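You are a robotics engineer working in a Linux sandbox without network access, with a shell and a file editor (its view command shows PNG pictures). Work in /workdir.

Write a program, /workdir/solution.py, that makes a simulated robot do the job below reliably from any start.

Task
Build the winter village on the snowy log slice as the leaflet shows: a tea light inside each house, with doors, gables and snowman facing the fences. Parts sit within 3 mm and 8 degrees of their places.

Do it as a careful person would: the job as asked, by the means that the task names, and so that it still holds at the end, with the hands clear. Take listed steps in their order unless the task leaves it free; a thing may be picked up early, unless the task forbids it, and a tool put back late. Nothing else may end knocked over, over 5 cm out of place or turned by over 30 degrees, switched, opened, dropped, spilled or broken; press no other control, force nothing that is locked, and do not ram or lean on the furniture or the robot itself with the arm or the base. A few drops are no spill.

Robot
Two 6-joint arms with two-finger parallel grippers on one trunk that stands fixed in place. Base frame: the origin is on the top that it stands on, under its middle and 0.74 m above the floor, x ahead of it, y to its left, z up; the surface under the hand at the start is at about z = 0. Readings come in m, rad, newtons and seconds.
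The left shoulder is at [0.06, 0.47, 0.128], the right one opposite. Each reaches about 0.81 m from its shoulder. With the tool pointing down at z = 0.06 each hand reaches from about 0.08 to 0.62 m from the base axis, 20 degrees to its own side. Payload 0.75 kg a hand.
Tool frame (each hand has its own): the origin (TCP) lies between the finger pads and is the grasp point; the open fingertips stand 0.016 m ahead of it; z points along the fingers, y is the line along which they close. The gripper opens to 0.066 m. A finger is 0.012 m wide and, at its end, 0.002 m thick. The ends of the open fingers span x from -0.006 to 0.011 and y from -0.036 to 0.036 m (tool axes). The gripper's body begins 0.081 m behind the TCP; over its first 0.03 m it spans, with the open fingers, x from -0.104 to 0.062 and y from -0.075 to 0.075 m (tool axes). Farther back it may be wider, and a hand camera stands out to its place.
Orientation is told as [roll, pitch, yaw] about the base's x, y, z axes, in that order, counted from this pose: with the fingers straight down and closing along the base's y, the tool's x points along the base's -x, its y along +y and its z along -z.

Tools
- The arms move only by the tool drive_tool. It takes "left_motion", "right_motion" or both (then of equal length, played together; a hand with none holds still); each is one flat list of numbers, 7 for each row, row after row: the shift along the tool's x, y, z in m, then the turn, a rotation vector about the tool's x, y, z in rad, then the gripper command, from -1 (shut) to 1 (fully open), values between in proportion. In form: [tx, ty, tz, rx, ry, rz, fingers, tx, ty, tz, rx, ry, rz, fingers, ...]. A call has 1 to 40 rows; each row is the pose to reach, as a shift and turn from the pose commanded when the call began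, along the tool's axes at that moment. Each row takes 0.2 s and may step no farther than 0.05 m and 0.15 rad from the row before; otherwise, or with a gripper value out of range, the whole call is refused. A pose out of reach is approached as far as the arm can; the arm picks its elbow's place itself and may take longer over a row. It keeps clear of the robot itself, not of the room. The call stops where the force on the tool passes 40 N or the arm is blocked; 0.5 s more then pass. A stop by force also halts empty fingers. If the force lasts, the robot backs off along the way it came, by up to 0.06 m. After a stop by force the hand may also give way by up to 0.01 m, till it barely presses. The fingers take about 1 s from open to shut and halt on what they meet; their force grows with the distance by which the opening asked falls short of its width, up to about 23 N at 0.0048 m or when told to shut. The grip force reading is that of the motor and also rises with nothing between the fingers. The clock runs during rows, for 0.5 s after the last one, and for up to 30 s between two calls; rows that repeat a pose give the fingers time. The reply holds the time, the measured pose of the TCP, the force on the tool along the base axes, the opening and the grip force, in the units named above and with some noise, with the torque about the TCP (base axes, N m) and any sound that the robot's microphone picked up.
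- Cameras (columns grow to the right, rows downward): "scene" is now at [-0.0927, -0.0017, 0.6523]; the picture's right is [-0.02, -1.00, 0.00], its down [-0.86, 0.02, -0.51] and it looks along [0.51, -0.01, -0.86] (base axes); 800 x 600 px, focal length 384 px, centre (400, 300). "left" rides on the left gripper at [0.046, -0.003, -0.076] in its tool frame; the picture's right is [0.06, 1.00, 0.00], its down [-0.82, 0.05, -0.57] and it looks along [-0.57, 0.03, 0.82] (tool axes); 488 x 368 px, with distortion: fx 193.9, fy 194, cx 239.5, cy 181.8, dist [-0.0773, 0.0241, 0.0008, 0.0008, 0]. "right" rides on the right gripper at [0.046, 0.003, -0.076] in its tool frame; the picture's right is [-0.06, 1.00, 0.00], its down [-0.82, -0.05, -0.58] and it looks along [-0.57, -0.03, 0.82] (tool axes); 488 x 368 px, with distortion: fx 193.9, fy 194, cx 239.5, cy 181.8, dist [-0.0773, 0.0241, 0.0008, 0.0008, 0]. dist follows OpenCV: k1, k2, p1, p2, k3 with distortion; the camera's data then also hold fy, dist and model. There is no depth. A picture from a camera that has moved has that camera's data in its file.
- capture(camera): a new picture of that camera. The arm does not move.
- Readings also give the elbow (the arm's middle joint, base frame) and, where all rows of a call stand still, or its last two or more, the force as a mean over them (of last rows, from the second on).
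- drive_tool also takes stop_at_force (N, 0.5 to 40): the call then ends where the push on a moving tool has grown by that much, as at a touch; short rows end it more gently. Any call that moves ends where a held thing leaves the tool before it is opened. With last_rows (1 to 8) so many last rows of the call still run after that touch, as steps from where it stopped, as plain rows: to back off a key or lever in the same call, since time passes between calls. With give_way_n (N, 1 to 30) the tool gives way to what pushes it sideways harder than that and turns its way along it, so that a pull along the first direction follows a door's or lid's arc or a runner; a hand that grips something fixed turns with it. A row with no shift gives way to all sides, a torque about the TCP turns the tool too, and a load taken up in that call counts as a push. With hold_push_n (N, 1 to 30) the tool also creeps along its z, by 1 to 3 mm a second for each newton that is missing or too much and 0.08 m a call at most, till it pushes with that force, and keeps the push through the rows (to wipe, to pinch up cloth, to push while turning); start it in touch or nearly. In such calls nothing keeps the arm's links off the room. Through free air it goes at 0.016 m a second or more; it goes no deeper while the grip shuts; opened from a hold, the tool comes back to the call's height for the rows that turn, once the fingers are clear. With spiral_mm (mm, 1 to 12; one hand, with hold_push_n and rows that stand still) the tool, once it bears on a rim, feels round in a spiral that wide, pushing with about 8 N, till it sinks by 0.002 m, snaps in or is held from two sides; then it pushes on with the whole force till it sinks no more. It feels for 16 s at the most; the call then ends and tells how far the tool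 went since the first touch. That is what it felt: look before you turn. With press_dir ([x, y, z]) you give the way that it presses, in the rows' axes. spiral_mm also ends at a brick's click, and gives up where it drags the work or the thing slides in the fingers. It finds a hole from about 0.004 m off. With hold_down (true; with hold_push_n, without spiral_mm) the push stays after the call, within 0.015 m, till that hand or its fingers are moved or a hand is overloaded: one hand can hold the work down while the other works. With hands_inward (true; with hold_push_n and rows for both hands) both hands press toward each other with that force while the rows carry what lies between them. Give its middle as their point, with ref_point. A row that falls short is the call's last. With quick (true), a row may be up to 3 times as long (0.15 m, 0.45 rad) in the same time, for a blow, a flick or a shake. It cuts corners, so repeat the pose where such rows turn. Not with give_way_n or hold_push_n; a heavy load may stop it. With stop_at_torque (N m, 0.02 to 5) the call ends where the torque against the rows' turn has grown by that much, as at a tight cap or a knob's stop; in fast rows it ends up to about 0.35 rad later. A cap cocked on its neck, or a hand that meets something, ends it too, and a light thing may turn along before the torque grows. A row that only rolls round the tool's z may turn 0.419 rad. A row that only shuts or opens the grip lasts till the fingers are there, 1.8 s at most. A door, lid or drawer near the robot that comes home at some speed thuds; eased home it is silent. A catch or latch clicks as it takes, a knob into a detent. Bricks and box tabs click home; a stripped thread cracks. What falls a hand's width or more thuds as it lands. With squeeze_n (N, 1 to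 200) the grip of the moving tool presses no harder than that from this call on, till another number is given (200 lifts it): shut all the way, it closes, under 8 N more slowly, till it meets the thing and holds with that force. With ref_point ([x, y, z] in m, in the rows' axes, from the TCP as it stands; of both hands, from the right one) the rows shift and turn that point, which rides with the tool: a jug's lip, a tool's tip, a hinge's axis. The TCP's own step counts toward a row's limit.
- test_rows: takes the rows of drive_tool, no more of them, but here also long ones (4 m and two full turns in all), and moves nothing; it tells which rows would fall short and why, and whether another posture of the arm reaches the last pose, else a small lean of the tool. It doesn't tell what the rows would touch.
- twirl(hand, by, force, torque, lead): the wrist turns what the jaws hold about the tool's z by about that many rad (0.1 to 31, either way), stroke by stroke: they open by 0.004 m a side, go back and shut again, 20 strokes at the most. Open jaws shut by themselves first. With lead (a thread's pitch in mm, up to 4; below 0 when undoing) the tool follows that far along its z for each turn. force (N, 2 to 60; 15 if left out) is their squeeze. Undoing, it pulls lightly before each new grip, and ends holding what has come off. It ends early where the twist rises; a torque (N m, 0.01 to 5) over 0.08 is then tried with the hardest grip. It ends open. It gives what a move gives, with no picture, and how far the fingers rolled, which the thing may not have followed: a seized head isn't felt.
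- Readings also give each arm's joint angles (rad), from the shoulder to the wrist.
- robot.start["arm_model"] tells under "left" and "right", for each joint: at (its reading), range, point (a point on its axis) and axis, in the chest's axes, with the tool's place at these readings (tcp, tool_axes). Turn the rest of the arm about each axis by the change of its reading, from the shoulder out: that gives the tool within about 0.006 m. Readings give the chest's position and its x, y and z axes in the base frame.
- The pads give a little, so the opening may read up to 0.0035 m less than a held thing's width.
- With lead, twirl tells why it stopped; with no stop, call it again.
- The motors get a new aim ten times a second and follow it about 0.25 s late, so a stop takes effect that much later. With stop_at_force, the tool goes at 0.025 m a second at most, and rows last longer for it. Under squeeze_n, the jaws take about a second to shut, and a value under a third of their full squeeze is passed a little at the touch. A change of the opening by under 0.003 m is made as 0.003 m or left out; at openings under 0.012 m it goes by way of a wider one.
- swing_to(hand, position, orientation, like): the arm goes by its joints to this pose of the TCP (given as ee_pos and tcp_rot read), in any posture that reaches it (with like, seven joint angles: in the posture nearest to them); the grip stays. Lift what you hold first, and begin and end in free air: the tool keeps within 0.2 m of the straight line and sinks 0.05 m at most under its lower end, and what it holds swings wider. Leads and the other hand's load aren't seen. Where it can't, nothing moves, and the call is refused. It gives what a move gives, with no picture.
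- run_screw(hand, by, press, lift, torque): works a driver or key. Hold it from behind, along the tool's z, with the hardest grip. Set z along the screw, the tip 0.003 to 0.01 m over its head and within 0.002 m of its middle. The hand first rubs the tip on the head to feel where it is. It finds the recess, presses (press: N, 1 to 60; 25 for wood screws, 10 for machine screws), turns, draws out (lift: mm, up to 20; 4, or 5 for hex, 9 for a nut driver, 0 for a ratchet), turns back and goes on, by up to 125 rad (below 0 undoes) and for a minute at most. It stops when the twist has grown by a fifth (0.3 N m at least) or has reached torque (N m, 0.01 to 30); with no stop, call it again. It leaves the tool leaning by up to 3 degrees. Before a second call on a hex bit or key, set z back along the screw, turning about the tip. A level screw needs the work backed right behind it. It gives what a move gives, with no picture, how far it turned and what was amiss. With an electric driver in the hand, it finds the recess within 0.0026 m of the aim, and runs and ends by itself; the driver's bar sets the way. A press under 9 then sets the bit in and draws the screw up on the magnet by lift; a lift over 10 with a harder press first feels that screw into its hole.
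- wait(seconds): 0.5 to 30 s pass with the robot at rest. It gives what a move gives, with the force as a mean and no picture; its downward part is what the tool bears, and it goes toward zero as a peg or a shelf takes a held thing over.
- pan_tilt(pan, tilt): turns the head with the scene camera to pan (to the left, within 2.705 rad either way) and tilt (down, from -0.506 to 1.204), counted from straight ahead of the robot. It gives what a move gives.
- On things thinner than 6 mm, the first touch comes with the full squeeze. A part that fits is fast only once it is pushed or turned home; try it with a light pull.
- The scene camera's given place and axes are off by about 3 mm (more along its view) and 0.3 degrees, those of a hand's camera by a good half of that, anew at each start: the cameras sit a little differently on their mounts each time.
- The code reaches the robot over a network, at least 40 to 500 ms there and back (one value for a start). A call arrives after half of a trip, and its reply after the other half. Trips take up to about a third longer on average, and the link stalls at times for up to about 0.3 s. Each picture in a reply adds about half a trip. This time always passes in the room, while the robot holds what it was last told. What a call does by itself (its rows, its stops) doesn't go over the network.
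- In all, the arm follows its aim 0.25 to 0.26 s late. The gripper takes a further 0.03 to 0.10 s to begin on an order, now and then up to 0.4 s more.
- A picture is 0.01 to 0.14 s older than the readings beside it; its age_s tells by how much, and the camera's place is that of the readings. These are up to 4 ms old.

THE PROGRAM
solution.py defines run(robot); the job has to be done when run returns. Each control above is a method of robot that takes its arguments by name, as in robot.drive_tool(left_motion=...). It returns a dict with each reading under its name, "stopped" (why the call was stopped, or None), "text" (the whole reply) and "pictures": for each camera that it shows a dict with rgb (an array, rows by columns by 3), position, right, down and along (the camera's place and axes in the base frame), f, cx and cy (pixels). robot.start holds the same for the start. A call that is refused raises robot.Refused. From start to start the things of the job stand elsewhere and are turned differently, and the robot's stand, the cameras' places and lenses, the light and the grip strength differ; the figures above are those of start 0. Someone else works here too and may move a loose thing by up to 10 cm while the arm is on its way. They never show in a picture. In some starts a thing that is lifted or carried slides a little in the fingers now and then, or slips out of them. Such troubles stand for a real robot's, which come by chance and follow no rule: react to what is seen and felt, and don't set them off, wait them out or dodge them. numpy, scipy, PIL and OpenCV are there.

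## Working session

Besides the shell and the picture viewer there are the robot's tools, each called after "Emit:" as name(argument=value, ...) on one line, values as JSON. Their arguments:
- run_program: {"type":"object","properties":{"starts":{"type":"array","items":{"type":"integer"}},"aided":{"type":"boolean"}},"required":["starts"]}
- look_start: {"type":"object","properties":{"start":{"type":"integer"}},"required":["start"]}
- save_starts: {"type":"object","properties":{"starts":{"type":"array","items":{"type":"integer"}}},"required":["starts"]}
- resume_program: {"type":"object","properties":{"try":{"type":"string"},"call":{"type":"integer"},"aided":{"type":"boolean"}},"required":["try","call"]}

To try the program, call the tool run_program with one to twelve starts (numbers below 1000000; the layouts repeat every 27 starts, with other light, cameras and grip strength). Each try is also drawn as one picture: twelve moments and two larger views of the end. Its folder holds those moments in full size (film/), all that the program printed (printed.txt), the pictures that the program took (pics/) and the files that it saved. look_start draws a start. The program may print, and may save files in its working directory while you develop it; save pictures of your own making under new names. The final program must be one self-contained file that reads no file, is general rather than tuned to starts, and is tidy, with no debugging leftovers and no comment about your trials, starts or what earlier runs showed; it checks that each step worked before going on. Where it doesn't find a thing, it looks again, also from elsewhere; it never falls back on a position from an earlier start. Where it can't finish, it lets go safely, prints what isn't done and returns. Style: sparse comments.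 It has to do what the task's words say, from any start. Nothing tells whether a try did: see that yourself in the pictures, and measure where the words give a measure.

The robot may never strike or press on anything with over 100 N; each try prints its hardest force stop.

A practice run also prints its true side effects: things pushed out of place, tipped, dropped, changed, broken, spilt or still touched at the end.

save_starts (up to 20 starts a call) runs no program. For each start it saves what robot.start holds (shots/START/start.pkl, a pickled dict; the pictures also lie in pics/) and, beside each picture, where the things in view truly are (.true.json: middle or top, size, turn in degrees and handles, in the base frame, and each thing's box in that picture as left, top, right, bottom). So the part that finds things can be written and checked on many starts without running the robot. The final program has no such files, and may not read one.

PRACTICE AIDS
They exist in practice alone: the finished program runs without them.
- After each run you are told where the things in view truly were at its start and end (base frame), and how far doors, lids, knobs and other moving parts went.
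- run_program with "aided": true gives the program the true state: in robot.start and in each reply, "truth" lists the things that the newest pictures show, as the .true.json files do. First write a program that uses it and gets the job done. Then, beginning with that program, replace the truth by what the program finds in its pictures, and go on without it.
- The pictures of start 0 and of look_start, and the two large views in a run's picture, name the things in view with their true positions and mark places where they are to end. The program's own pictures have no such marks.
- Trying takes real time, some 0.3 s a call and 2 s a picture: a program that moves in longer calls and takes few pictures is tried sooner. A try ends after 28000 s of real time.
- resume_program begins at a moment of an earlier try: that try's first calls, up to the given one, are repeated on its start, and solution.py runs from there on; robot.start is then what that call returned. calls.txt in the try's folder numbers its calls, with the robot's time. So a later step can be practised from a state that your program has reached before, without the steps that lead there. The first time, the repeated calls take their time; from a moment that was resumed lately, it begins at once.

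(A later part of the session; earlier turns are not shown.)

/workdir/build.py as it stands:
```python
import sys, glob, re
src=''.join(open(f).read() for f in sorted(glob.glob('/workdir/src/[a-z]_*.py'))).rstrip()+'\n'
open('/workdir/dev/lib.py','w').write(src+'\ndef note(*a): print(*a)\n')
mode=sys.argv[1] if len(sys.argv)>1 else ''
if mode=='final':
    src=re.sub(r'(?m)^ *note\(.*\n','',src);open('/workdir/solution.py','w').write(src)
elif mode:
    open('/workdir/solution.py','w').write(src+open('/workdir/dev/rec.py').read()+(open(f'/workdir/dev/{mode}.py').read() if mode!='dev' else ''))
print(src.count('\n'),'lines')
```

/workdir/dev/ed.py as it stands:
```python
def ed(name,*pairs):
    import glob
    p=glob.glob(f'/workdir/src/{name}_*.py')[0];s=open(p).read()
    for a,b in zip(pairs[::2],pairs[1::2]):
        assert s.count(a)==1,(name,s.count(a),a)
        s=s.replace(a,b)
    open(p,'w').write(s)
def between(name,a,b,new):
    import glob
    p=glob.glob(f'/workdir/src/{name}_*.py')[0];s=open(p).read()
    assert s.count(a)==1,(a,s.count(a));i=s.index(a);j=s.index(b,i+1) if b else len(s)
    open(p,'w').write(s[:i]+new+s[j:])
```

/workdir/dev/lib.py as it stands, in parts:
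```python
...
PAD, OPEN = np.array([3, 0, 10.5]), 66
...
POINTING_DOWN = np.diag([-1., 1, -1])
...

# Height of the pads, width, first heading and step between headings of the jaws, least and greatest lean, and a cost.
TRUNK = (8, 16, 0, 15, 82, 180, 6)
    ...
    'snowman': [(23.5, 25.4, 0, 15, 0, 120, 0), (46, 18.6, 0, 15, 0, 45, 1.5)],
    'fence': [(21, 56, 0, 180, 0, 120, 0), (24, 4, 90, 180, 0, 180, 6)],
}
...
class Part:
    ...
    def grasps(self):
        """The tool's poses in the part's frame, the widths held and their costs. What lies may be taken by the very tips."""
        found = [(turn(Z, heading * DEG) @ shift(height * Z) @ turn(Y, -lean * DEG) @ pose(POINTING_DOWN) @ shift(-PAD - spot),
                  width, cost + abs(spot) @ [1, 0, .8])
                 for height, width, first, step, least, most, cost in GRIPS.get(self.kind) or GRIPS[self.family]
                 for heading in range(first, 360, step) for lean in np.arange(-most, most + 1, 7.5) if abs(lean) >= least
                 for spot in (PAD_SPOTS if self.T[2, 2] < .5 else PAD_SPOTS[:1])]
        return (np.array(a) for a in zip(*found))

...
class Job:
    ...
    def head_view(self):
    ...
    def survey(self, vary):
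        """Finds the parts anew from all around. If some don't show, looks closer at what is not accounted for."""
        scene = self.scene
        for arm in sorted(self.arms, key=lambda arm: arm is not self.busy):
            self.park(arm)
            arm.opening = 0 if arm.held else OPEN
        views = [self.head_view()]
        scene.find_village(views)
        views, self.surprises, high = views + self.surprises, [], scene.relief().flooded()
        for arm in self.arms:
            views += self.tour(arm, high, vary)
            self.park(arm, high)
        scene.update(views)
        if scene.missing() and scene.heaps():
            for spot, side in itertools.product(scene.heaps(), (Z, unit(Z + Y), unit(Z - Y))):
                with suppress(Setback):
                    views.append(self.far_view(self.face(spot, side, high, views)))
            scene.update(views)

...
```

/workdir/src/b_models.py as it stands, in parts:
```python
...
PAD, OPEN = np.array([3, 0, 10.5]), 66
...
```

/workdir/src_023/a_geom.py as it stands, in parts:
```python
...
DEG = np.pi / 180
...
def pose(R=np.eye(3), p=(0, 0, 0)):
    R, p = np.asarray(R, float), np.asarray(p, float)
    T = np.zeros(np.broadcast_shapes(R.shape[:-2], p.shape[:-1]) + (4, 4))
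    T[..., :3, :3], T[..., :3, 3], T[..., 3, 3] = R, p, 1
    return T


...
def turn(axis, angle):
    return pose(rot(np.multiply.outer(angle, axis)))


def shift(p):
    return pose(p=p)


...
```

```bash
cd /workdir && cat src/d_arm.py src/e_space.py
```

```text
# ---------------------------------------------------------------- arms

UPPER_ARM, ELBOW_BEND, FOREARM, WRIST = np.hypot(300, 59.55), np.arctan2(59.55, 300), 300, 199.7
LOWEST = np.array([-3.054, -1.815, .035, -3.054, .25, -3.054]) + .06
HIGHEST = np.array([3.054, 1.2217, 3.107, 3.054, 2.199, 3.054]) - .06
POINTING_DOWN = np.diag([-1., 1, -1])
JITTER = np.array([1.4, 1.8, 3.5, 2.2, 3.2, 2.5]) / 1000
SHAKE = np.sin(np.arange(1, 12)[:, None] * np.pi / [3, 3, 3, 3, 3, 2] + [0, 0, 0, 0, 1.57, 0]) * [3, 0, 0, 8, 12, 11] / 1000
SHOULDER, WRIST_PITCH = np.eye(6)[[1, 4]]
CALIBRATION_SPREAD = np.r_[np.array([1.2, .8, .8, 3, 1.5, 4]) * DEG, spread(2, 2, 2, .2, .2, .2), 5, 5, 2]


class Setback(Exception):
    """A step did not go as planned; the job looks again and goes on from what it finds."""


def wrap(a):
    return (a + np.pi) % (2 * np.pi) - np.pi


def forward(shoulder, q):
    q = np.moveaxis(q, -1, 0)
    waist = shift(shoulder) @ turn(Z, q[0])
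    elbow = waist @ turn(Y, q[1] + ELBOW_BEND) @ shift(UPPER_ARM * Z) @ turn(Y, q[2] - ELBOW_BEND)
    return elbow @ shift(FOREARM * Z) @ turn(Z, q[3]) @ turn(Y, q[4]) @ turn(Z, q[5]) @ shift(WRIST * Z)


def inverse(shoulder, T):
    """Joint angles, elbow up; NaN beyond reach."""
    x, y, z = np.moveaxis(point(T, -WRIST * Z) - shoulder, -1, 0)
    c = (x * x + y * y + z * z - UPPER_ARM ** 2 - FOREARM ** 2) / (2 * UPPER_ARM * FOREARM)
    bend = np.arccos(np.clip(c, -1, 1))
    waist = np.arctan2(y, x)
    lean = np.arctan2(np.hypot(x, y), z) - np.arctan2(FOREARM * np.sin(bend), UPPER_ARM + FOREARM * np.cos(bend))
    M = inv(turn(Z, waist) @ turn(Y, lean + bend)) @ T
    q = np.stack([waist, lean - ELBOW_BEND, bend + ELBOW_BEND, np.arctan2(M[..., 1, 2], M[..., 0, 2]), tilt_of(M),
                  np.arctan2(M[..., 2, 1], -M[..., 2, 0])], -1)
    return np.where((abs(c) < .96)[..., None], q, np.nan)


def leeway(q):
    """How far the joints are from their limits, and the hand's back from the forearm."""
    wrist = np.interp(abs(q[..., 5]), (2.4, 2.8), (2.07, 1.8)) - q[..., 4]
    return np.minimum(np.minimum(q - LOWEST, HIGHEST - q).min(-1), wrist)


def sag(q):
    """How far gravity moves each joint from its aim."""
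    return np.array([0, .02 * np.sin(q[1] + ELBOW_BEND) + .007 * np.sin(q[1] + q[2] + q[4]), 0, 0, 0, 0])


def friction(q):
    """How far each joint's aim has to lead it before it moves."""
    load = np.sin(q[1] + ELBOW_BEND) + .7 * np.sin(q[1] + q[2]) + .3 * np.sin(q[1] + q[2] + q[4])
    return np.array([2.3, 8 + 8.5 * max(load, 0), 5.5, 3, 4.5, 3]) / 1000


def camera_pose(picture):
    u, _, v = np.linalg.svd(np.array([picture['right'], picture['down'], picture['along']]).T)
    return pose(u @ v, np.array(picture['position']) * 1000)


class Arm:
    def __init__(self, robot, name):
        self.robot, self.name, self.side = robot, name, 1 if name == 'left' else -1
        self.shoulder = np.array([60, 470 * self.side, 128.1])
        self.errors, self.tint = np.zeros(len(CALIBRATION_SPREAD)), None
        self.opening, self.held, self.awkward = OPEN, None, []
        self.read(robot.start)
        self.mount = inv(forward(self.shoulder, self.q)) @ camera_pose(robot.start['pictures'][name])
        self.aim = self.q - sag(self.q)

    def read(self, reply):
        R = Rotation.from_euler('xyz', reply[self.name + '_tcp_rot']).as_matrix() @ POINTING_DOWN
        exact = inverse(self.shoulder, pose(R, np.array(reply[self.name + '_ee_pos']) * 1000))
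        q = np.delete(reply[self.name + '_joint angles'], 2) * [-self.side, 1, 1, -self.side, 1, -self.side]
        self.q = exact if abs(exact - q).max() < .005 else q
        self.width, self.push = reply[self.name + '_grip_width'] * 1000, reply[self.name + '_wrist_force'][2]

    def tool(self, q=None, errors=None):
        """Where the tool truly is at these joint readings."""
        errors = self.errors if errors is None else errors
        return forward(self.shoulder + errors[12:15], (self.q if q is None else q) + errors[:6])

    def camera(self, q=None, errors=None):
        errors = self.errors if errors is None else errors
        return self.tool(q, errors) @ self.mount @ from_twist(errors[6:12])

    def joints(self, T, least_leeway=0):
        q = wrap(inverse(self.shoulder + self.errors[12:15], T) - self.errors[:6])
        return np.where(leeway(q)[..., None] > least_leeway, q, np.nan)

    def calibrate(self, sightings):
        """Fits the errors of the joints and the mount to sightings: readings, the camera's true pose, and how well that is known."""
        q, T, seen = (np.array(a) for a in zip(*sightings))
        doubt = np.linalg.inv(seen / 4 + np.diag(spread(99, 99, 99, 30, 30, 30) ** -2)) + np.diag(spread(.7, .7, .7, .2, .2, .2) ** 2)
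        back, weight = inv(T), np.linalg.inv(np.linalg.cholesky(doubt))

        def misfit(errors):
            off = back @ self.camera(q, errors)
            off = np.c_[off[:, :3, 3], Rotation.from_matrix(off[:, :3, :3]).as_rotvec()]
            return np.r_[(weight @ off[..., None]).ravel(), errors / CALIBRATION_SPREAD]

        fit = least_squares(misfit, self.errors, loss='soft_l1', f_scale=1.5, x_scale=CALIBRATION_SPREAD)
        self.errors = fit.x
        note('cal', self.name, fit.x[:6] / DEG, fit.x[6:9], fit.x[12:], 'res', norm(fit.fun[:-15].reshape(-1, 6)))

    def slack(self):
        """How far each joint's aim pulls ahead of it."""
        return self.aim + sag(self.q) - self.q

    def send(self, aims, touching=False, **options):
        """Plays joint aims as rows of the tool. In free air, what the joints then read corrects the reckoned aim."""
        before, trail = self.q, np.r_[[self.aim], aims]
        for first in range(0, len(aims), 40):
            part = aims[first:first + 40]
            steps = inv(forward(self.shoulder, self.aim)) @ forward(self.shoulder, part)
            rows = np.c_[steps[:, :3, 3] / 1000, Rotation.from_matrix(steps[:, :3, :3]).as_rotvec(),
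                         np.full(len(part), 2 * self.opening / OPEN - 1)]
            try:
                reply = self.robot.drive_tool(**{self.name + '_motion': rows.ravel().tolist()}, **options)
            except self.robot.Refused as refusal:
                raise Setback(str(refusal)) from None
            self.read(reply)
            self.aim = part[-1]
            if reply['stopped'] or 'out of reach' in reply['text']:
                self.aim = self.q
                raise Setback(reply['stopped'] or 'a pose is out of reach')
        if self.held and self.width < 1:
            raise Setback(f'the {self.held.kind} has slipped out')
        if not touching:
            if norm(reply[self.name + '_wrist_force']) > 18:
                raise Setback('the hand has met something')
            limit, way = friction(self.q), np.sign(trail[-1] - trail[-3:][0])
            miss = np.where(way * (self.q - before) > .002, way * limit, np.clip(self.slack(), -limit, limit)) - self.slack()
            chance = JITTER * (2 if abs(self.q - before).max() < .2 else .5)
            self.aim = self.aim + miss - .6 * np.clip(miss, -chance, chance)

    def follow(self, way, step=40, rest=1, **options):
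        """Moves through joint readings, leading each joint by its friction."""
        if not np.isfinite(way).all():
            raise Setback('a pose is out of reach')
        aims, before, lead = [self.aim], self.q, np.clip(self.slack(), -friction(self.q), friction(self.q))
        for q in way:
            turned = np.where(abs(q - before) > .0006, np.sign(q - before) * friction(q), lead)
            if abs(turned - lead).max() > .015:
                aims.append(before + .8 * turned - sag(before))
            before, lead = q, turned
            for count in range(1, 200):
                stretch = np.linspace(aims[-1], q + lead - sag(q), count + 1)
                T = forward(self.shoulder, stretch)
                hops = inv(T[:-1]) @ T[1:]
                if norm(hops[:, :3, 3]).max() < step and Rotation.from_matrix(hops[:, :3, :3]).magnitude().max() < .14:
                    break
            aims += list(stretch[1:])
        self.send(np.array(aims[1:] + aims[-1:] * rest), **options)

    def glide(self, T, step=12, **options):
        """Moves the tool straight to a pose."""
        start = self.tool()
        change = twist(inv(start) @ T)
        way = self.joints(start @ from_twist(np.linspace(0, 1, 2 + int(norm(change[:3]) / 30))[1:, None] * change), -.035)
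        if not abs(way - self.q).max() < 1:
            raise Setback('a pose is out of reach')
        self.follow(way, step, **options)

    def jacobian(self, at):
        T = self.tool(self.q + np.r_[np.zeros((1, 6)), 1e-5 * np.eye(6)])
        return offset(T[0], T[1:], at).T / 1e-5

    def settle(self, goal, at, tolerance, tries=5, hovering=False):
        """Brings a point of the tool to where the goal has it, with those joints that spoil least by their jitter.
        When hovering, the shoulder is left to close the gap later. Returns the error that is left."""
        for tried in range(tries + 1):
            J, error = self.jacobian(at) / tolerance[:, None], offset(self.tool(), goal, at) / tolerance
            options = []
            for used in itertools.product((False, True), repeat=6):
                used, change = np.array(used), np.zeros(6)
                free = used | (np.arange(6) == 1) & hovering
                change[free] = np.linalg.lstsq(J[:, free], error, rcond=None)[0]
                left = error - J @ change
                options.append((left @ left + ((J * JITTER * used) ** 2).sum() + .05 * used.sum(), change * used, left))
            left, change = options[0][2], min(options, key=lambda o: o[0])[1]
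            note('settle', left * tolerance / spread(1, 1, 1, 1, 1, 1), change * 1000, self.slack() * 1000)
            if max(norm(left[:2]), abs(left[2:]).max()) < 1 or not change.any() or tried == tries:
                return left * tolerance
            self.follow([self.q + change], 12, rest=0)

    def lower(self, foot, height, depth, force, shakes=()):
        """Lowers a point of the tool to a height and on till it bears with this force, shaking it where it bears early.
        The shoulder alone closes the gap; farther down the wrist keeps the way straight."""
        J = self.jacobian(foot)[:3]
        drop, sink = SHOULDER / -J[2, 1], np.linalg.lstsq(J * (SHOULDER + WRIST_PITCH), -Z, rcond=None)[0]
        reached = height - point(self.tool(), foot)[2]
        rim = self.aim - self.slack() + friction(self.q) * SHOULDER - reached * drop
        lead = np.sign(sink) * friction(self.q) * WRIST_PITCH
        step = np.clip(force * (J[2, 1] / 500) ** 2, 1.5, 4)
        asked, stuck, shakes = max(reached, 0) + .5, False, list(shakes)
        for _ in range(18):
            asked += 0 if stuck else step
            aim = rim + (asked * sink + lead if reached > 2.5 else asked * drop)
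            rows = aim + shakes.pop(0) * SHAKE if stuck else np.linspace(self.aim, aim, 2 + int(max(asked - reached, 0) / 5))[1:]
            self.send(np.r_[rows, [aim]], touching=True)
            before, reached = reached, height - point(self.tool(), foot)[2]
            stuck = self.push > force * (1 if reached - before < step / 2 else 1.6) or asked - reached > 3 + 2 * step
            note('lower', len(rows), asked, reached, self.push, stuck, point(self.tool(), foot)[:2])
            if reached > depth + 1.5 or stuck and (reached > max(depth - 2, 4.5) or not shakes):
                break
        self.send((self.aim - self.slack())[None], touching=True)

    def grip(self, opening, **options):
        self.opening = min(opening, OPEN)
        self.send(self.aim[None], touching=True, **options)

    def pointing_down(self, x, y, z):
        return self.joints(shift([x, y * self.side, z]) @ pose(POINTING_DOWN))

    def looking(self, target, distance, heading, pitch):
        """The tool's pose from which the camera sees the target just beyond the fingertips."""
        T = turn(Z, heading) @ turn(Y, -pitch) @ pose(POINTING_DOWN)
        return shift(target) @ T @ shift(-self.mount[:3, 3] - np.multiply.outer(distance, unit(Z - .25 * X)))


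# ---------------------------------------------------------------- free space

class Relief:
    """The height of whatever stands at each place, also widened by several margins."""
    CELL, CORNER, SHAPE, MARGINS = 1.5, np.array([-90, -720]), (560, 960), (0, 1.5, 3, 4.5, 7.5, 12)

    def __init__(self, heights, overhangs):
        self.heights, self.overhangs = heights, overhangs

    @classmethod
    def of_room(cls, board, village, leaflet):
        cells = level(np.indices(cls.SHAPE).reshape(2, -1).T * cls.CELL + cls.CORNER, 0)

        def within(frame, xs, ys):
            x, y, _ = apply(inv(frame), cells).T
            return (x > xs[0]) & (x < xs[1]) & (y > ys[0]) & (y < ys[1])

        base = np.hypot(cells[:, 0] - 60, abs(cells[:, 1]) - 470)
        layers = [within(board, BOARD_X, BOARD_Y) * BOARD_HEIGHT, *[within(board, *r) * RACK_HEIGHT for r in RACKS],
                  (norm((apply(inv(village), cells)[:, :2] - [2, 0]) / SLICE_SIZE) < 1) * (BOARD_HEIGHT + SLICE_HEIGHT),
                  within(leaflet, (0, 180), (-170, 170)) * np.minimum(1.73 * (cells[:, 0] - leaflet[0, 3]), 265),
                  within(leaflet, (0, 180), (-212, 212)) * 4, np.interp(base, (58, 60, 109, 110), (220, 95, 95, 0)),
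                  (~within(BOARD_POSE, (-999, 340), (-999, 640)) | (norm(cells) < 55)) * 900]
        return cls(np.max(layers, 0).reshape(cls.SHAPE).astype(np.float32), [(leaflet @ SHEET[0], SHEET[1]), WINDOW])

    def index(self, P):
        ij = np.clip((P[..., :2] - self.CORNER) / self.CELL + .5, 0, np.subtract(self.SHAPE, 1)).astype(np.int32)
        return ij[..., 0] * self.SHAPE[1] + ij[..., 1]

    def height(self, P):
        return self.heights.ravel()[self.index(P)]

    def resting(self, mesh, T):
        return shift((self.height(T[:3, 3]) - apply(T, mesh.corners)[:, 2].min()) * Z) @ T

    def including(self, bodies):
        heights = self.heights.copy()
        for mesh, T in bodies:
            P = apply(T, mesh.skin)
            np.maximum.at(heights.ravel(), self.index(P), P[:, 2])
        return Relief(cv2.morphologyEx(heights, cv2.MORPH_CLOSE, np.ones((3, 3))), self.overhangs)

    def flooded(self):
        """As if a tall part might stand anywhere."""
        return Relief(np.maximum(self.heights, 110), self.overhangs)

    def shrunk(self):
        return Relief(cv2.erode(self.heights, np.ones((2, 2))) - 2.5, self.overhangs)

    @cached_property
    def widened(self):
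        sizes = [2 * round(m / self.CELL) + 1 for m in self.MARGINS]
        return [cv2.dilate(self.heights, cv2.getStructuringElement(cv2.MORPH_ELLIPSE, (k, k))).ravel() for k in sizes]

    def headroom(self, P):
        """For each set of points the least distance from what overhangs the table."""
        gap, far = np.full(P.shape[:-1], 99.), P[..., 0] > 460
        for T, half in self.overhangs:
            gap[far] = np.minimum(gap[far], norm(np.maximum(abs(apply(inv(T), P[far])) - half, 0)))
        return gap.min(-1)

    def clearance(self, P, above):
        """For each set of points the widest margin by which all stay clear, or -1."""
        at, z = self.index(P), P[..., 2] - above
        margin = np.max([np.where((z > h[at]).all(-1), m, -1) for m, h in zip(self.MARGINS, self.widened)], 0)
        return np.clip(self.headroom(P) - above / 2, -1, margin)

    def room(self, arm, q, opening, above=1.5):
        """How clear the hand stays in each posture; -1 where it touches anything or the arm itself."""
        room = np.full(len(q), -1.)
        ok = np.flatnonzero(leeway(q) > -.05)
        if len(ok):
            q = q[ok]
            T = arm.tool(q)
            hand, wrist = apply(T, HAND_POINTS), point(T, -WRIST * Z)
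            elbow = arm.shoulder + point(turn(Z, q[:, 0]) @ turn(Y, q[:, 1] + ELBOW_BEND), UPPER_ARM * Z)
            apart = distance_to(hand[:, HAND_POINTS[:, 2] > -150], arm.shoulder[None], elbow) > 50
            fingers = apply(T, both(FINGER_POINTS, np.broadcast_to(opening, len(room))[ok]))
            forearm = np.linspace(elbow, wrist, 8, axis=1)
            clear = np.minimum(self.clearance(fingers, above), self.clearance(hand, above + 6) - 3)
            room[ok] = np.where(apart & (self.clearance(forearm, 55) > 10), np.maximum(clear, -1), -1)
        return room

    def passable(self, arm, q, need=7):
        """Whether the hand and what it holds stay that clear in each posture."""
        ok = self.room(arm, q, max(arm.width, arm.opening), 1 + need) >= need
        if arm.held is not None and need and ok.any():
            ok[ok] = self.clearance(apply(arm.tool(q[ok]) @ arm.held.in_hand, arm.held.mesh.corners), 10) >= need
        return ok


def distance_to(P, a, b):
    """The least distance of each set of points from its segment."""
    P, d = P - a[:, None], (b - a)[:, None]
    return norm(P - d * np.clip((P * d).sum(-1) / (d * d).sum(-1), 0, 1)[..., None]).min(1)


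def backed(T, distance):
    """The tool's pose drawn back as steeply as its fingers allow."""
    across = T[..., :3, 1]
    return shift(distance * unit(Z - across * across[..., 2:])) @ T


def raised(arm, q, height):
    T = arm.tool(q)
    up = arm.joints(backed(T, height))
    if abs(up - q).max() < .9:
        return up
    return q - SHOULDER * height / max(norm(T[:2, 3] - arm.shoulder[:2]), 300)


def route(arm, goal, relief):
    """Postures that lead to the goal: up, across and down, else by random detours."""
    def clear(a, b, need=7, grace=0, among=relief):
        return among.passable(arm, np.linspace(a, b, 4 + int(abs(b - a) @ [50, 50, 40, 20, 20, 8]))[grace:], need).all()

    if not np.isfinite(goal).all():
        raise Setback('a pose is out of reach')
    starts, ends = ([[q, raised(arm, q, height)] for height in (0, 20, 45, 75, 110, 150)] for q in (arm.q, goal))
    starts = [way for way in starts if clear(*way, 0, 2)] or starts[:3]
    ends = [way for way in ends if clear(*way, 0)]
    for among in (relief.flooded(), relief):
        for up, down in sorted(np.ndindex(len(starts), len(ends)), key=sum):
            if clear(starts[up][1], ends[down][1], among=among):
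                return starts[up][1:] + ends[down][::-1]
    trees, home = (starts[-2:], ends[-2:]), arm.pointing_down(330, 300, 230)
    for attempt in range(400 if ends else 0):
        mine, other = trees[attempt % 2], trees[1 - attempt % 2]
        way = mine[RANDOM.integers(len(mine))]
        q = way[-1] + RANDOM.random() * RANDOM.uniform(.3, 1, 6) * (home - way[-1]) + RANDOM.normal(0, .08, 6)
        if clear(q, q) and clear(way[-1], q, 1 if len(way) == 2 else 7, attempt // 25):
            mine.append(way + [q])
            nearest = min(other, key=lambda way: norm(way[-1] - q) + (len(way) == 2))
            if clear(q, nearest[-1]):
                start, end = (nearest, mine[-1]) if attempt % 2 else (mine[-1], nearest)
                return start[1:] + end[::-1]
    arm.awkward.append(goal)
    raise Setback('no free way for the hand')
```

```bash
cd /workdir && cat > /tmp/e.py <<'EOF'
from ed import *
ed('h', """            arm.opening = 0 if arm.held else OPEN
        views = [self.head_view()]
""", """            arm.opening = 0 if arm.held else OPEN
        for part in scene.parts:
            part.views = part.views[:part.in_hand is not None]
        views = [self.head_view()]
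""")
EOF
dev/py /tmp/e.py; cat dev/p10.py; cat dev/p11.py; cat src/b_models.py | sed -n 1,262p
```

```text
from ch import *
import sys
lib.note=lambda *a:None
j=Job(Replay('015_start1'));rg=np.random.default_rng(int(sys.argv[1]));N=int(sys.argv[2]);only=sys.argv[3:]
runs=sorted(f.split('/')[-1][:-4] for f in glob.glob('/workdir/cache/found/*.pkl'))
A=[(2,Y,90),(2,Y,132.5),(5,Y,90),(5,Y,180),(8,Y,90),(8,X,132.7),(9,Y,90),(10,Y,107),(10,Y,90),(12,Y,106),(12,Y,68),(13,Y,110),(13,Y,77),(14,Y,88),(15,Y,97),(15,Y,82),(16,Y,90),(17,Y,90)]
for i,ax,ang in A:
    if only and str(i) not in only: continue
    out=[];t=time.time()
    for rep in range(N):
        rg=np.random.default_rng([int(sys.argv[1]),i,int(ang),rep]);s=Scene();s.parts=[Part(k,T) for k,T in pickle.load(open(f'/workdir/cache/found/{rg.choice(runs)}.pkl','rb'))];j.scene=s;j.detours.clear()
        try:
            for k in range(i+1):
                p=[p for p in s.loose() if p.kind==STEPS[k][0]][0]
                if k<i: p.T=s.seat(k)[0];s.built[k]=p
        except IndexError: continue
        rel=s.relief(p);home=p.centre
        for tr in range(999):
            att=turn(Z,rg.uniform(0,7))@turn(ax,ang*DEG)@turn(Z,rg.uniform(0,7) if p.round else rg.integers(4)*np.pi/2*(1+(p.symmetry==2)))
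            u=rg.uniform(0,1);c=(home*u+(1-u)*s.seat(i)[0][:3,3]+rg.normal(0,60,3))*[1,1,0];T=shift(c-point(att,p.mesh.centre))@att;P=apply(T,p.mesh.skin);h=rel.height(P)
            if np.ptp(h)<1 and h[0]<45: break
        p.T=shift((h[0]-P[:,2].min())*Z)@T;p.step=i;w=''
        for n in range(7):
            p.oriented=p.symmetry>1 or p.T[2,2]>.7 or p.family=='house'
            pl=j.plan(p)
            if not pl.arm: pickle.dump((i,[(q.kind,q.T) for q in s.parts],s.parts.index(p),{k:s.parts.index(q) for k,q in s.built.items()}),open(f'/tmp/fail_{i}_{int(ang)}_{sys.argv[1]}_{rep}.pk','wb'));w+=f'FAIL{p.centre.round()}';break
            if pl.final: w+=f'F{pl.cost:.0f}';break
            T=pl.target;p.rested.append(T);j.detours[i]+=1;w+='u' if T[2,2]>.99 else 't' if T[2,2]>.5 else 's'
            if T[2,2]>.5: T=shift(T[:3,3]*[1,1,0]+s.ground.height(T[:3,3])*Z)@inv(facing(T[:3,2]))@pose(T[:3,:3])
            p.T=T
        else: w+='LOOP'
        out.append(w)
    print(STEPS[i][0],ang,*out,f'{time.time()-t:.0f}s',flush=True)
from ch import *
I=[]
for f in sorted(glob.glob('/tmp/fail_*')):
    i,P,me,B=pickle.load(open(f,'rb'));s=Scene();s.parts=[Part(*a) for a in P];p=s.parts[me];r=s.relief(p)
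    g=level(np.mgrid[100:-100:-1,100:-100:-1].reshape(2,-1).T,0)+p.centre*[1,1,0]
    h=r.height(g).reshape(200,200);h2=s.relief().height(g).reshape(200,200);im=np.repeat(np.clip(h*1.8+30,0,255)[...,None],3,2);im[h2>h+.5]=np.c_[np.clip(h2*2+100,0,255)[h2>h+.5],np.zeros(((h2>h+.5).sum(),2))]
    I.append(tag(im.astype(np.uint8),f[10:-3]))
sheet(I,8)
# ---------------------------------------------------------------- shapes

(BOARD, TABLE, WHITE, CREAM, SNOW, RED, BLUE, YELLOW, BLACK, BARK, RUST, WOOD, HOLE, FIR, TEAL, GREEN, ORANGE, DARK,
 OTHER) = range(19)

# In log units: brightness, red over blue and green over both; their spreads; the slopes between them.
PALETTE = np.float32([
    [4.8, -.112, -.004, .28, .034, .014, -.06, -.012, 0], [4.7, .162, -.011, .42, .048, .015, -.05, -.02, 0],
    [5.45, .012, .003, .38, .044, .014, -.046, -.013, .07], [5.1, .092, .02, .42, .04, .014, -.054, -.007, .1],
    [5.8, .005, -.004, .26, .04, .015, -.05, -.018, 0], [4.35, .78, -.345, .42, .19, .046, -.155, .013, -.37],
    [4.5, -.55, -.012, .42, .19, .028, .06, .007, -.04], [5.1, .52, .125, .4, .15, .036, -.11, .014, .25],
    [4, 0, -.01, .32, .08, .02, 0, 0, 0], [4.2, .235, -.034, .32, .085, .018, .1, 0, -.03],
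    [4.6, .49, -.036, .3, .075, .016, -.09, 0, .066], [5.05, .41, .023, .42, .13, .021, -.077, 0, .077],
    [5.25, .31, .03, .38, .08, .015, .066, .01, .138], [4.2, -.039, .144, .42, .05, .056, 0, -.022, -.14],
    [4.3, -.33, .225, .5, .13, .03, -.1, -.025, -.457], [4.7, -.39, .3, .35, .1, .025, -.2, -.033, -.44],
    [5, .7, 0, .38, .2, .04, 0, 0, 0], [4, .22, .04, .3, .13, .08, 0, .04, -.2], [4.6, 0, 0, 1, .4, .2, 0, 0, 0]])
BOARD_RGB, BRISTLES = np.array([100, 107, 115]), (FIR, TEAL)
TELLING = np.float32([{YELLOW: 2.5, BLACK: .5}.get(material, 1) for material in range(len(PALETTE))])
SCATTER = np.arange(1, 301)[:, None] * [.7548777, .5698403] % 1
DIRECTIONS = (turn(Z, np.arange(140) * 2.399963) @ turn(Y, np.arccos(np.linspace(.993, -.993, 140))))[:, :3, 2]


def cast(quads, rays):
    """Depth and index of the nearest face on each ray from the origin."""
    normal = np.cross(quads[:, 2] - quads[:, 0], quads[:, 3] - quads[:, 1])
    offset = (normal * quads[:, 0]).sum(1)
    front = np.flatnonzero(offset < 0)
    if not len(front) or not len(rays):
        return np.full(len(rays), np.inf), np.zeros(len(rays), int)
    q, rays = quads[front], rays.astype(np.float32)
    sides = np.cross(q, np.roll(q, -1, 1)).astype(np.float32)
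    near = rays @ (normal[front] / offset[front, None]).astype(np.float32).T
    for k in range(4):
        near *= rays @ sides[:, k].T <= 0
    best = near.argmax(1)
    near = near[np.arange(len(rays)), best]
    return np.where(near > 0, 1 / np.maximum(near, 1e-9), np.inf), front[best]


class Mesh:
    """Quads with their material and, for painted marks, the material beneath."""

    def __init__(self, *groups, trust=1.):
        self.trust = trust
        faces = [f for g in groups for f in g]
        self.quads = np.array([f[0] for f in faces], float)
        self.material = np.array([f[1] for f in faces])
        self.beneath = np.array([f[2] for f in faces])
        self.corners = np.unique(self.quads.reshape(-1, 3).round(2), axis=0)
        self.centre = (self.corners.min(0) + self.corners.max(0)) / 2
        self.radius = norm(self.corners - self.centre).max()
        self.normal = unit(np.cross(self.quads[:, 2] - self.quads[:, 0], self.quads[:, 3] - self.quads[:, 1]))
        self.solid = self.quads[self.beneath < 0]

    @cached_property
    def edges(self):
        """Directed edges: their ends, their face, the face across them and whether they show face-on."""
        owner = {}
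        for f, quad in enumerate(self.quads.round(2).tolist()):
            for a, b in zip(quad, quad[1:] + quad[:1]):
                if a != b:
                    owner[tuple(a), tuple(b)] = f
        face = np.array(list(owner.values()))
        twin = np.array([owner.get((b, a), -1) for a, b in owner])
        crease = ((self.normal[face] * self.normal[twin]).sum(1) < .7) & ~np.isin(self.material[face], BRISTLES)
        sharp = (twin < 0) | (face < twin) & (crease | (self.material[face] != self.material[twin]))
        return np.array(list(owner)), face, twin, sharp

    @cached_property
    def skin(self):
        """Points all over the surface, some 3 mm apart."""
        points = []
        for a, b, c, d in self.solid:
            u = np.linspace(0, 1, 2 + int(max(norm(b - a), norm(c - d)) / 2.5))[:, None, None]
            v = np.linspace(0, 1, 2 + int(max(norm(d - a), norm(c - b)) / 2.5))[:, None]
            points.append(((1 - v) * (a + u * (b - a)) + v * (d + u * (c - d))).reshape(-1, 3))
        return thinned(np.concatenate([self.corners] + points), 2)

    @cached_property
    def looks(self):
        """From each of the directions: evenly spread points that show, their materials and the area in view."""
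        points, materials, areas = [], [], []
        for direction in DIRECTIONS:
            eye = shift(self.centre + 900 * direction) @ facing(-direction)
            quads = apply(inv(eye), self.quads)
            flat_view = (quads[..., :2] / quads[..., 2:]).reshape(-1, 2)
            rays = level(flat_view.min(0) + SCATTER * np.ptp(flat_view, axis=0), 1)
            depth, face = cast(quads, rays)
            hit = np.resize(np.flatnonzero(depth < np.inf), 72)
            points.append(apply(eye, rays[hit] * depth[hit, None]))
            materials.append(self.material[face[hit]])
            areas.append((depth < np.inf).mean() * np.ptp(flat_view, axis=0).prod() * 900 ** 2)
        return np.float32(points), np.array(materials), np.array(areas)


def thinned(points, cell):
    return points[np.unique(np.floor(points / cell), axis=0, return_index=True)[1]]


def moved(faces, T):
    return [(apply(T, np.array(q, float)), m, b) for q, m, b in faces]


def around(faces, quarters):
    return [f for k in quarters for f in moved(faces, turn(Z, k * np.pi / 2))]


def skinned(rings, materials):
    """Faces between successive anticlockwise rings."""
    return [(np.array([a[i - 1], a[i], b[i], b[i - 1]]), m, -1)
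            for a, b, m in zip(rings, rings[1:], materials) for i in range(len(a))]


def flat(ring, material, beneath=-1):
    return [([ring[0], ring[i], ring[i + 1], ring[min(i + 2, len(ring) - 1)]], material, beneath)
            for i in range(1, len(ring) - 1, 2)]


def level(outline, z):
    return np.c_[outline, np.full(len(outline), z)]


SQUARE = np.array([[1., 1], [-1, 1], [-1, -1], [1, -1]])
ROUND = circle(20) * 1.008
OVAL = circle(12) * 1.02
OBLONG = circle(24)[1::2] * 1.02 + np.repeat([(0, 1), (0, -1)], 6, 0)


def loft(outline, material, *profile):
    """A body whose outline is scaled along (size, height[, material from there on]) steps."""
    materials = list(itertools.accumulate(profile, lambda m, p: p[2] if len(p) > 2 else m, initial=material))[1:]
    rings = [level(outline * p[0], p[1]) for p in profile]
    faces = skinned(rings, materials)
    if (rings[0] != rings[-1]).any():
        faces += flat(rings[0][::-1], material) + flat(rings[-1], materials[-1])
    return faces


def block(material, x, y, z, top=None):
    outline = SQUARE * np.r_[np.diff(x), np.diff(y)] / 2 + [np.mean(x), np.mean(y)]
    return loft(outline, material, (1, z[0]), (1, z[1], material if top is None else top))


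def upright(outline, x):
    """An anticlockwise (y, z) outline on the plane at x."""
    return np.c_[np.full(len(outline), x), outline]


def plate(outline, half, material, face=None):
    rings = [upright(outline, -half), upright(outline, half)]
    face = material if face is None else face
    return skinned(rings, [material]) + flat(rings[0][::-1], face) + flat(rings[1], face)


def mark(outline, size, at, x, material, beneath):
    return flat(upright(outline * size + at, x + .05), material, beneath)


def ball(radius, height, angles):
    return [(radius * np.cos(a * DEG), height + radius * np.sin(a * DEG)) for a in angles]


def house_mesh(colour):
    def windows(y):
        return [f for s in (-y, y) for f in mark(OVAL if colour == CREAM else SQUARE, (5.2, 5.8), (s, 27.7), 24, YELLOW, colour)]
    return Mesh(loft(SQUARE, colour, (21, 0), (24, 0), (24, 46), (21, 46), (21, 0)), around(windows(9.6), (0, 1, 3)),
                around(windows(15.4) + mark(SQUARE, (6.5, 13), (0, 16), 24, DARK, colour), [2]))


def roof_mesh(colour):
    slab = plate(np.array([[27.8, 6], [29.3, 7.8], [0, 39.5], [0, 36.3]]), 25.5, WHITE)
    del slab[3]
    return Mesh(loft(SQUARE, WOOD, (20.4, 0), (20.4, 6)), plate(np.array([[-27.5, 6], [27.5, 6], [0, 36]]), 25, WHITE, colour),
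                around(slab + mark(OVAL, (5, 5), (0, 17), 25, YELLOW, colour), (0, 2)))


def fir_mesh(colour, *profile):
    return Mesh(loft(ROUND, WOOD, (8, 0), (8, 20)), loft(OVAL, colour, *profile), trust=.5)


# Distance from the snowman's axis, height and heading of its eyes and buttons, and of two points in its nose.
COAL = ((9.5, 43.2, -19), (9.5, 43.2, 19), (12.1, 25.5, 0), (12.6, 20.4, 0), (11.6, 16.7, 0))
CARROT = ((10.3, 39.8, 0), (12.3, 39.8, 0))


def snowman_mesh():
    nose = moved(loft(circle(6), ORANGE, (1.3, 8.5), (.4, 13.8)), shift(39.8 * Z) @ turn(Y, -np.pi / 2))
    return Mesh(nose, loft(ROUND, WHITE, (9.85, 0), *ball(13, 21.8, (-41, -12, 12, 34, 50)), (8.2, 32.6, RED), (9.6, 33.1),
                           (9.6, 34.1), (8, 34.6, WHITE), *ball(9.8, 42.3, (-15, 5)), (9.3, 45.3, BLACK), (9.6, 45.4),
                           (9.6, 47.2), (6.3, 47.3), (6.3, 56)))


def fence_mesh():
    picket = loft(SQUARE, RUST, ((2, 3), 10.5), ((2, 3), 31), ((2, .1), 34))[:-2]
    picket = [(q, WOOD if np.cross(q[2] - q[0], q[3] - q[1])[2] > 1 else m, b) for q, m, b in picket]
    return Mesh(block(RUST, (-2, 2), (-28, 28), (0, 10.5)), *[moved(picket, shift(y * Y)) for y in range(-25, 26, 10)],
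                *[block(RUST, (-.9, .9), (y - 3, y + 3), z) for z in ((14.5, 17.5), (24.8, 27.5)) for y in range(-20, 21, 10)])


MESHES = {
    'tea light': Mesh(loft(ROUND, WHITE, (17.5, 0), (17.5, 18), (15.5, 20)),
                      loft(OVAL, YELLOW, (2, 22), (3.7, 26), (3.4, 30), (1, 36))),
    'red house': house_mesh(RED), 'white house': house_mesh(CREAM), 'blue house': house_mesh(BLUE),
    'red roof': roof_mesh(RED), 'white roof': roof_mesh(CREAM), 'blue roof': roof_mesh(BLUE),
    'tower': Mesh(loft(SQUARE, CREAM, (13, 0), (13, 84.2)), loft(SQUARE, WOOD, (5, 84.2), (5, 92)),
                  around(mark(OVAL, 7.1, (0, 72.7), 13, BLUE, CREAM)
                         + mark(OBLONG, 4, (0, 48.4), 13, YELLOW, CREAM), range(4))),
    'spire': Mesh(loft(SQUARE, DARK, (14.5, 0), (14.5, 12, GREEN), (8, 22), (.8, 52.5)),
                  loft(OVAL, YELLOW, *ball(2.4, 55, (-70, -25, 25, 70)))),
    'green fir': fir_mesh(FIR, (12.6, 21), (18.5, 26.5), (11.5, 54.5), (2.3, 82.5)),
    'teal fir': fir_mesh(TEAL, (12.2, 21), (14, 27), (8.7, 43.5), (2, 60)),
    'lamp': Mesh(loft(OVAL, BLACK, (7, 0), (7, 12), (2, 20), (2, 50), (5.5, 52, YELLOW), (7.8, 66.4, BLACK), (8.7, 66.5),
                      (.5, 74))),
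    'snowman': snowman_mesh(), 'fence': fence_mesh(),
}

# The slice's frame is at the middle of its top; x points away from the fences.
SLICE_SIZE, SLICE_HEIGHT, CHAMFER, BOARD_HEIGHT, RACK_HEIGHT = np.array([110, 155]), 30, 1.6, 12, 20
RECESSES = {
    'red': ((20, 88), SQUARE * 24.6), 'white': ((60, 12), SQUARE * 24.6), 'blue': ((18, -94), SQUARE * 24.6),
    'tower': ((68, -42), SQUARE * 13.5), 'back': ((76, 68), ROUND * 8.5), 'left': ((-36, 112), ROUND * 8.5),
    'right': ((-42, -108), ROUND * 8.5), 'lamp': ((-16, -30), ROUND * 7.5), 'snowman': ((-20, 22), ROUND * 10.5),
    'left slot': ((-72, 48), SQUARE * (2.55, 28.6)), 'right slot': ((-72, -48), SQUARE * (2.55, 28.6)),
}
SNOW_LINE = circle(36) * SLICE_SIZE * (.97 + .022 * circle(36)[:, :1])
SLICE = Mesh(loft(circle(36) * SLICE_SIZE + [2, 0], BARK, (1, -SLICE_HEIGHT), (1, -CHAMFER, WOOD)),
             flat(level(SNOW_LINE, 0), SNOW, WOOD), trust=.03)
HOLES = Mesh(*[flat(level(outline + at, .05 - CHAMFER), HOLE, SNOW) for at, outline in RECESSES.values()])

# The board's frame is on the table, under the middle of the slice's place.
BOARD_POSE, BOARD_X, BOARD_Y = shift([330, 0, 0]), (-170, 150), (-400, 400)
RACKS = (((-132, -108), (-383, -217)), ((-28, 8), (-288, -188)), ((-38, -2), (187, 223)), ((-28, 8), (257, 293)))
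BOARD_POINTS = level(np.mgrid[-160:145:10, -390:395:10].reshape(2, -1).T, BOARD_HEIGHT)
BOARD_POINTS = apply(BOARD_POSE, BOARD_POINTS[norm(BOARD_POINTS[:, :2] / (SLICE_SIZE + 20)) > 1])
BOARD_MESH = Mesh(block(WOOD, BOARD_X, BOARD_Y, (0, BOARD_HEIGHT), BOARD), *[block(WOOD, *r, (BOARD_HEIGHT, RACK_HEIGHT)) for r in RACKS], trust=.5)

# The leaflet's frame is on the table, at the middle of its foot; it stands somewhere along the board's far edge.
LEAFLET_POSE, LEAFLET_LEAN = BOARD_POSE @ shift(173 * X), turn(Y, 30 * DEG)
LEAFLET = Mesh(moved(block(WHITE, (0, 3), (-215, 215), (0, 304)), LEAFLET_LEAN), block(WHITE, (3, 180), (-212, 212), (0, 3)), trust=0)
# Middle and half size of what overhangs the table: the leaflet's sheet, and the window from its sill up.
SHEET, WINDOW = (LEAFLET_LEAN @ shift([4, 0, 152]), (8, 216, 154)), (shift([680, 330, 556]), (42, 460, 400))
TABLE_MESH = Mesh(block(TABLE, (-430, 350), (-640, 630), (-5, 0)), trust=0)
ARM_BASES = Mesh(*[moved(loft(OVAL, OTHER, (104, 0), (104, 22), (80, 23), (80, 95), (60, 100), (60, 200)), shift([60, y, 0]))
                   for y in (-470, 470)], loft(OVAL, OTHER, (48, 0), (48, 20), (26, 25), (26, 300)))

# The hand, in the tool's frame; PAD is the middle of the finger pads.
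FINGER = Mesh(skinned([np.array([[x1, y1, z], [x0, y1, z], [x0, 0, z], [x1, 0, z]]) for z, x0, x1, y1 in (
    (-81, -25, 21, 24), (-56, -33, 31, 24), (-40, -28, 22, 23), (-20, -18, 14, 17), (0, -9, 11, 9), (16.5, -2, 8, 2))],
    [OTHER] * 5))
HAND = Mesh(block(OTHER, (-38, 25), (-75, 75), (-110, -81)), block(OTHER, (30, 62), (-22, 22), (-110, -70)),
            block(OTHER, (-115, -30), (-27, 27), (-145, -95)), block(OTHER, (-38, 38), (-38, 38), (-230, -110)))
FINGER_POINTS = np.r_[thinned(FINGER.skin[FINGER.skin[:, 2] > -10], 4), thinned(FINGER.skin, 9), FINGER.corners]
FINGER_TIP = FINGER.corners[FINGER.corners[:, 2] > 16]
HAND_POINTS = np.r_[thinned(HAND.skin, 18), HAND.corners]
PAD, OPEN = np.array([3, 0, 10.5]), 66


def both(finger, width):
    one = finger + np.multiply.outer(width, Y / 2)[..., None, :]
    return np.concatenate([one, one * [1, -1, 1]], np.ndim(width))
```

```bash
cd /workdir && python build.py && rm -f /tmp/fail_*; cat dev/two; time dev/two p10.py 14 16 17
```

```text
2004 lines
#!/usr/bin/env bash
/workdir/dev/py $1 0 "${@:2}" > /tmp/a.txt 2>&1 & /workdir/dev/py $1 1 "${@:2}" > /tmp/b.txt 2>&1; wait; cat /tmp/a.txt /tmp/b.txt
fence 90 F20 sF22 sF22 FAIL[271.  -6.  44.] FAIL[ 244. -158.   14.] sF22 sF22 sF22 F23 sF22 FAIL[267. -61.  44.] sF22 sF22 F23 6s
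fence 90 sF22 sF22 F23 sF22 sF22 F23 sF22 sF22 F23 sF22 F23 F23 sF22 sF22 6s
fence 90 sF22 sF22 F23 sF22 sF22 sF22 F23 sF22 F23 FAIL[263. -15.  44.] sF22 sF22 F24 FAIL[270. -67.  44.] 6s
fence 90 sF22 sF22 sF22 sF22 sF22 sF22 sF22 F25 sF22 F23 sF22 sF22 sF22 F23 7s
real	0m13.506s
user	0m24.209s
sys	0m1.576s
```

```bash
cd /workdir && sed -i 's/u=rg.uniform(0,1);/u=rg.uniform(0,1)*(not os.environ.get("ON"));/; s/if np.ptp(h)<1 and h\[0\]<45: break/if np.ptp(h)<1 and h[0]<45 and (h[0]>30 or not os.environ.get("ON")): break/; s/^import sys$/import sys,os/' dev/p10.py && rm -f /tmp/fail_*; ON=1 dev/two p10.py 20 16 17 | tee /tmp/o1.txt | cut -c1-50; grep -o FAIL /tmp/o1.txt | wc -l
cat > /tmp/e.py <<'EOF'
from ed import *
ed('f', """'fence': [(21, 56, 0, 180, 0, 120, 0), (24, 4, 90, 180, 0, 180, 6)],""",
"""'fence': [(21, 56, 0, 180, 0, 120, 0), (24, 4, 90, 180, 0, 180, 6), (5, 56, 0, 180, 45, 135, 4)],""")
EOF
dev/py /tmp/e.py; python build.py;  rm -f /tmp/fail_*; ON=1 dev/two p10.py 20 16 17 > /tmp/o1.txt; grep -o FAIL /tmp/o1.txt | wc -l; dev/py p11.py
```

```text
fence 90 sF22 FAIL[270. -22.  44.] sF22 sF22 sF22 
fence 90 F19 FAIL[271.  -5.  44.] FAIL[287. -61.  
fence 90 sF22 FAIL[277.  59.  44.] FAIL[263.  30. 
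fence 90 sF22 FAIL[255. -17.  44.] sF22 sF22 sF22 
30
2004 lines
22
```

View /workdir/pics/ov.jpg

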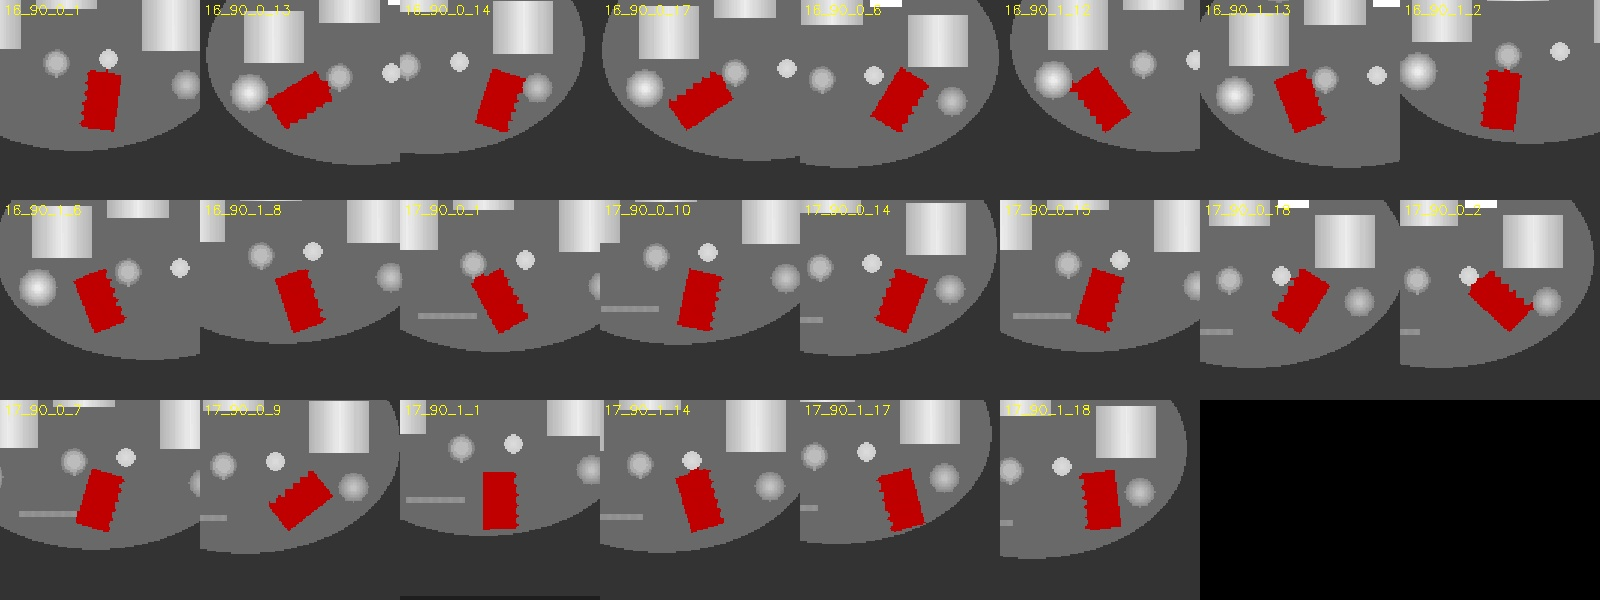

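```bash
cd /workdir && cat src/a_geom.py; cat > /tmp/e.py <<'EOF'
from ed import *
ed('f', """(24, 4, 90, 180, 0, 180, 6), (5, 56, 0, 180, 45, 135, 4)],""",
"""(24, 4, 90, 180, 0, 180, 6), (5, 56, 0, 180, 45, 135, 4),
              *[(shift([0, y, 17]) @ turn(X, np.pi / 2), 33.5, 0, 180, 45, 135, 5 + abs(y) / 5) for y in (-15, -5, 5, 15)]],""",
"""# Height of the pads, width,""", """# Height or frame of the pads, width,""",
"""        found = [(turn(Z, heading * DEG) @ shift(height * Z) @ turn(Y, -lean * DEG) @ pose(POINTING_DOWN) @ shift(-PAD - spot),
                  width, cost + abs(spot) @ [1, 0, .8])
                 for height, width, first,""",
"""        found = [((at if np.ndim(at) else shift(at * Z)) @ turn(Z, heading * DEG) @ turn(Y, -lean * DEG)
                  @ pose(POINTING_DOWN) @ shift(-PAD - spot), width, cost + abs(spot) @ [1, 0, .8])
                 for at, width, first,""")
EOF
dev/py /tmp/e.py; python build.py;  rm -f /tmp/fail_*; ON=1 dev/two p10.py 20 16 17 > /tmp/o1.txt; cat /tmp/o1.txt; grep -o FAIL /tmp/o1.txt | wc -l; dev/py p11.py
```

```text
"""Builds the winter village on the log slice. Lengths are in mm, angles in rad."""
import itertools
from collections import Counter
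from contextlib import suppress
from functools import cached_property

import cv2
import numpy as np
from scipy.optimize import least_squares
from scipy.spatial import cKDTree
from scipy.spatial.transform import Rotation

DEG = np.pi / 180
X, Y, Z = np.eye(3)
RANDOM = np.random.default_rng(0)


# ---------------------------------------------------------------- rigid motions

def pose(R=np.eye(3), p=(0, 0, 0)):
    R, p = np.asarray(R, float), np.asarray(p, float)
    T = np.zeros(np.broadcast_shapes(R.shape[:-2], p.shape[:-1]) + (4, 4))
    T[..., :3, :3], T[..., :3, 3], T[..., 3, 3] = R, p, 1
    return T


def rot(v):
    v = np.asarray(v, float)
    return Rotation.from_rotvec(v.reshape(-1, 3)).as_matrix().reshape(v.shape + (3,))


def turn(axis, angle):
    return pose(rot(np.multiply.outer(angle, axis)))


def shift(p):
    return pose(p=p)


def inv(T):
    R = np.swapaxes(T[..., :3, :3], -1, -2)
    return pose(R, -(R @ T[..., :3, 3:])[..., 0])


def apply(T, P):
    return P @ np.swapaxes(T[..., :3, :3], -1, -2) + T[..., None, :3, 3]


def point(T, p):
    return T[..., :3, :3] @ p + T[..., :3, 3]


def from_twist(v):
    return pose(rot(v[..., 3:]), v[..., :3])


def twist(T):
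    return np.r_[T[:3, 3], Rotation.from_matrix(T[:3, :3]).as_rotvec()]


def rigid(T):
    """The same pose, rid of rounding errors."""
    return from_twist(twist(T))


def offset(A, B, at):
    """How a point of frame A has to shift, and the frame to turn, to get to B."""
    R = B[..., :3, :3] @ np.swapaxes(A[..., :3, :3], -1, -2)
    return np.concatenate([point(B, at) - point(A, at), Rotation.from_matrix(R).as_rotvec()], -1)


def norm(v):
    return np.linalg.norm(v, axis=-1)


def unit(v):
    return v / np.maximum(norm(v), 1e-9)[..., None]


def spread(*s):
    """Standard deviations of a twist: three in mm, three in degrees."""
    return np.r_[s[:3], np.multiply(s[3:], DEG)]


def tilt_of(T):
    return np.arccos(np.clip(T[..., 2, 2], -1, 1))


def yaw_of(T):
    return np.arctan2(T[..., 1, 0] - T[..., 0, 1], T[..., 0, 0] + T[..., 1, 1])


def facing(direction):
    """The least turn that takes z to this direction."""
    return turn(unit(np.cross(Z, direction) + 1e-8 * X), np.arccos(np.clip(direction[2], -1, 1)))


def circle(n):
    a = np.arange(n) * 2 * np.pi / n
    return np.c_[np.cos(a), np.sin(a)]


2005 lines
fence 90 sF22 sF22 sF22 sF22 sF22 sF22 sF23 sF22 sF22 F20 sF22 F20 sF22 FAIL[284.  61.  44.] sF23 sF22 sF22 sF22 sF22 F19 25s
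fence 90 F19 sF22 FAIL[287. -61.  44.] sF23 sF22 sF22 F23 sF22 sF22 sF22 sF23 sF22 F32 sF22 sF22 sF22 sF23 sF22 sF22 sF22 24s
fence 90 sF22 sF22 sF22 sF22 sF22 sF22 sF22 sF22 sF22 sF22 sF22 F23 sF23 sF22 sF22 sF22 sF22 sF22 sF22 sF22 27s
fence 90 sF22 sF22 sF22 sF22 sF22 F21 sF22 sF23 sF22 F23 sF22 sF22 sF22 sF22 sF23 sF22 sF22 sF22 sF22 sF22 25s
2
```

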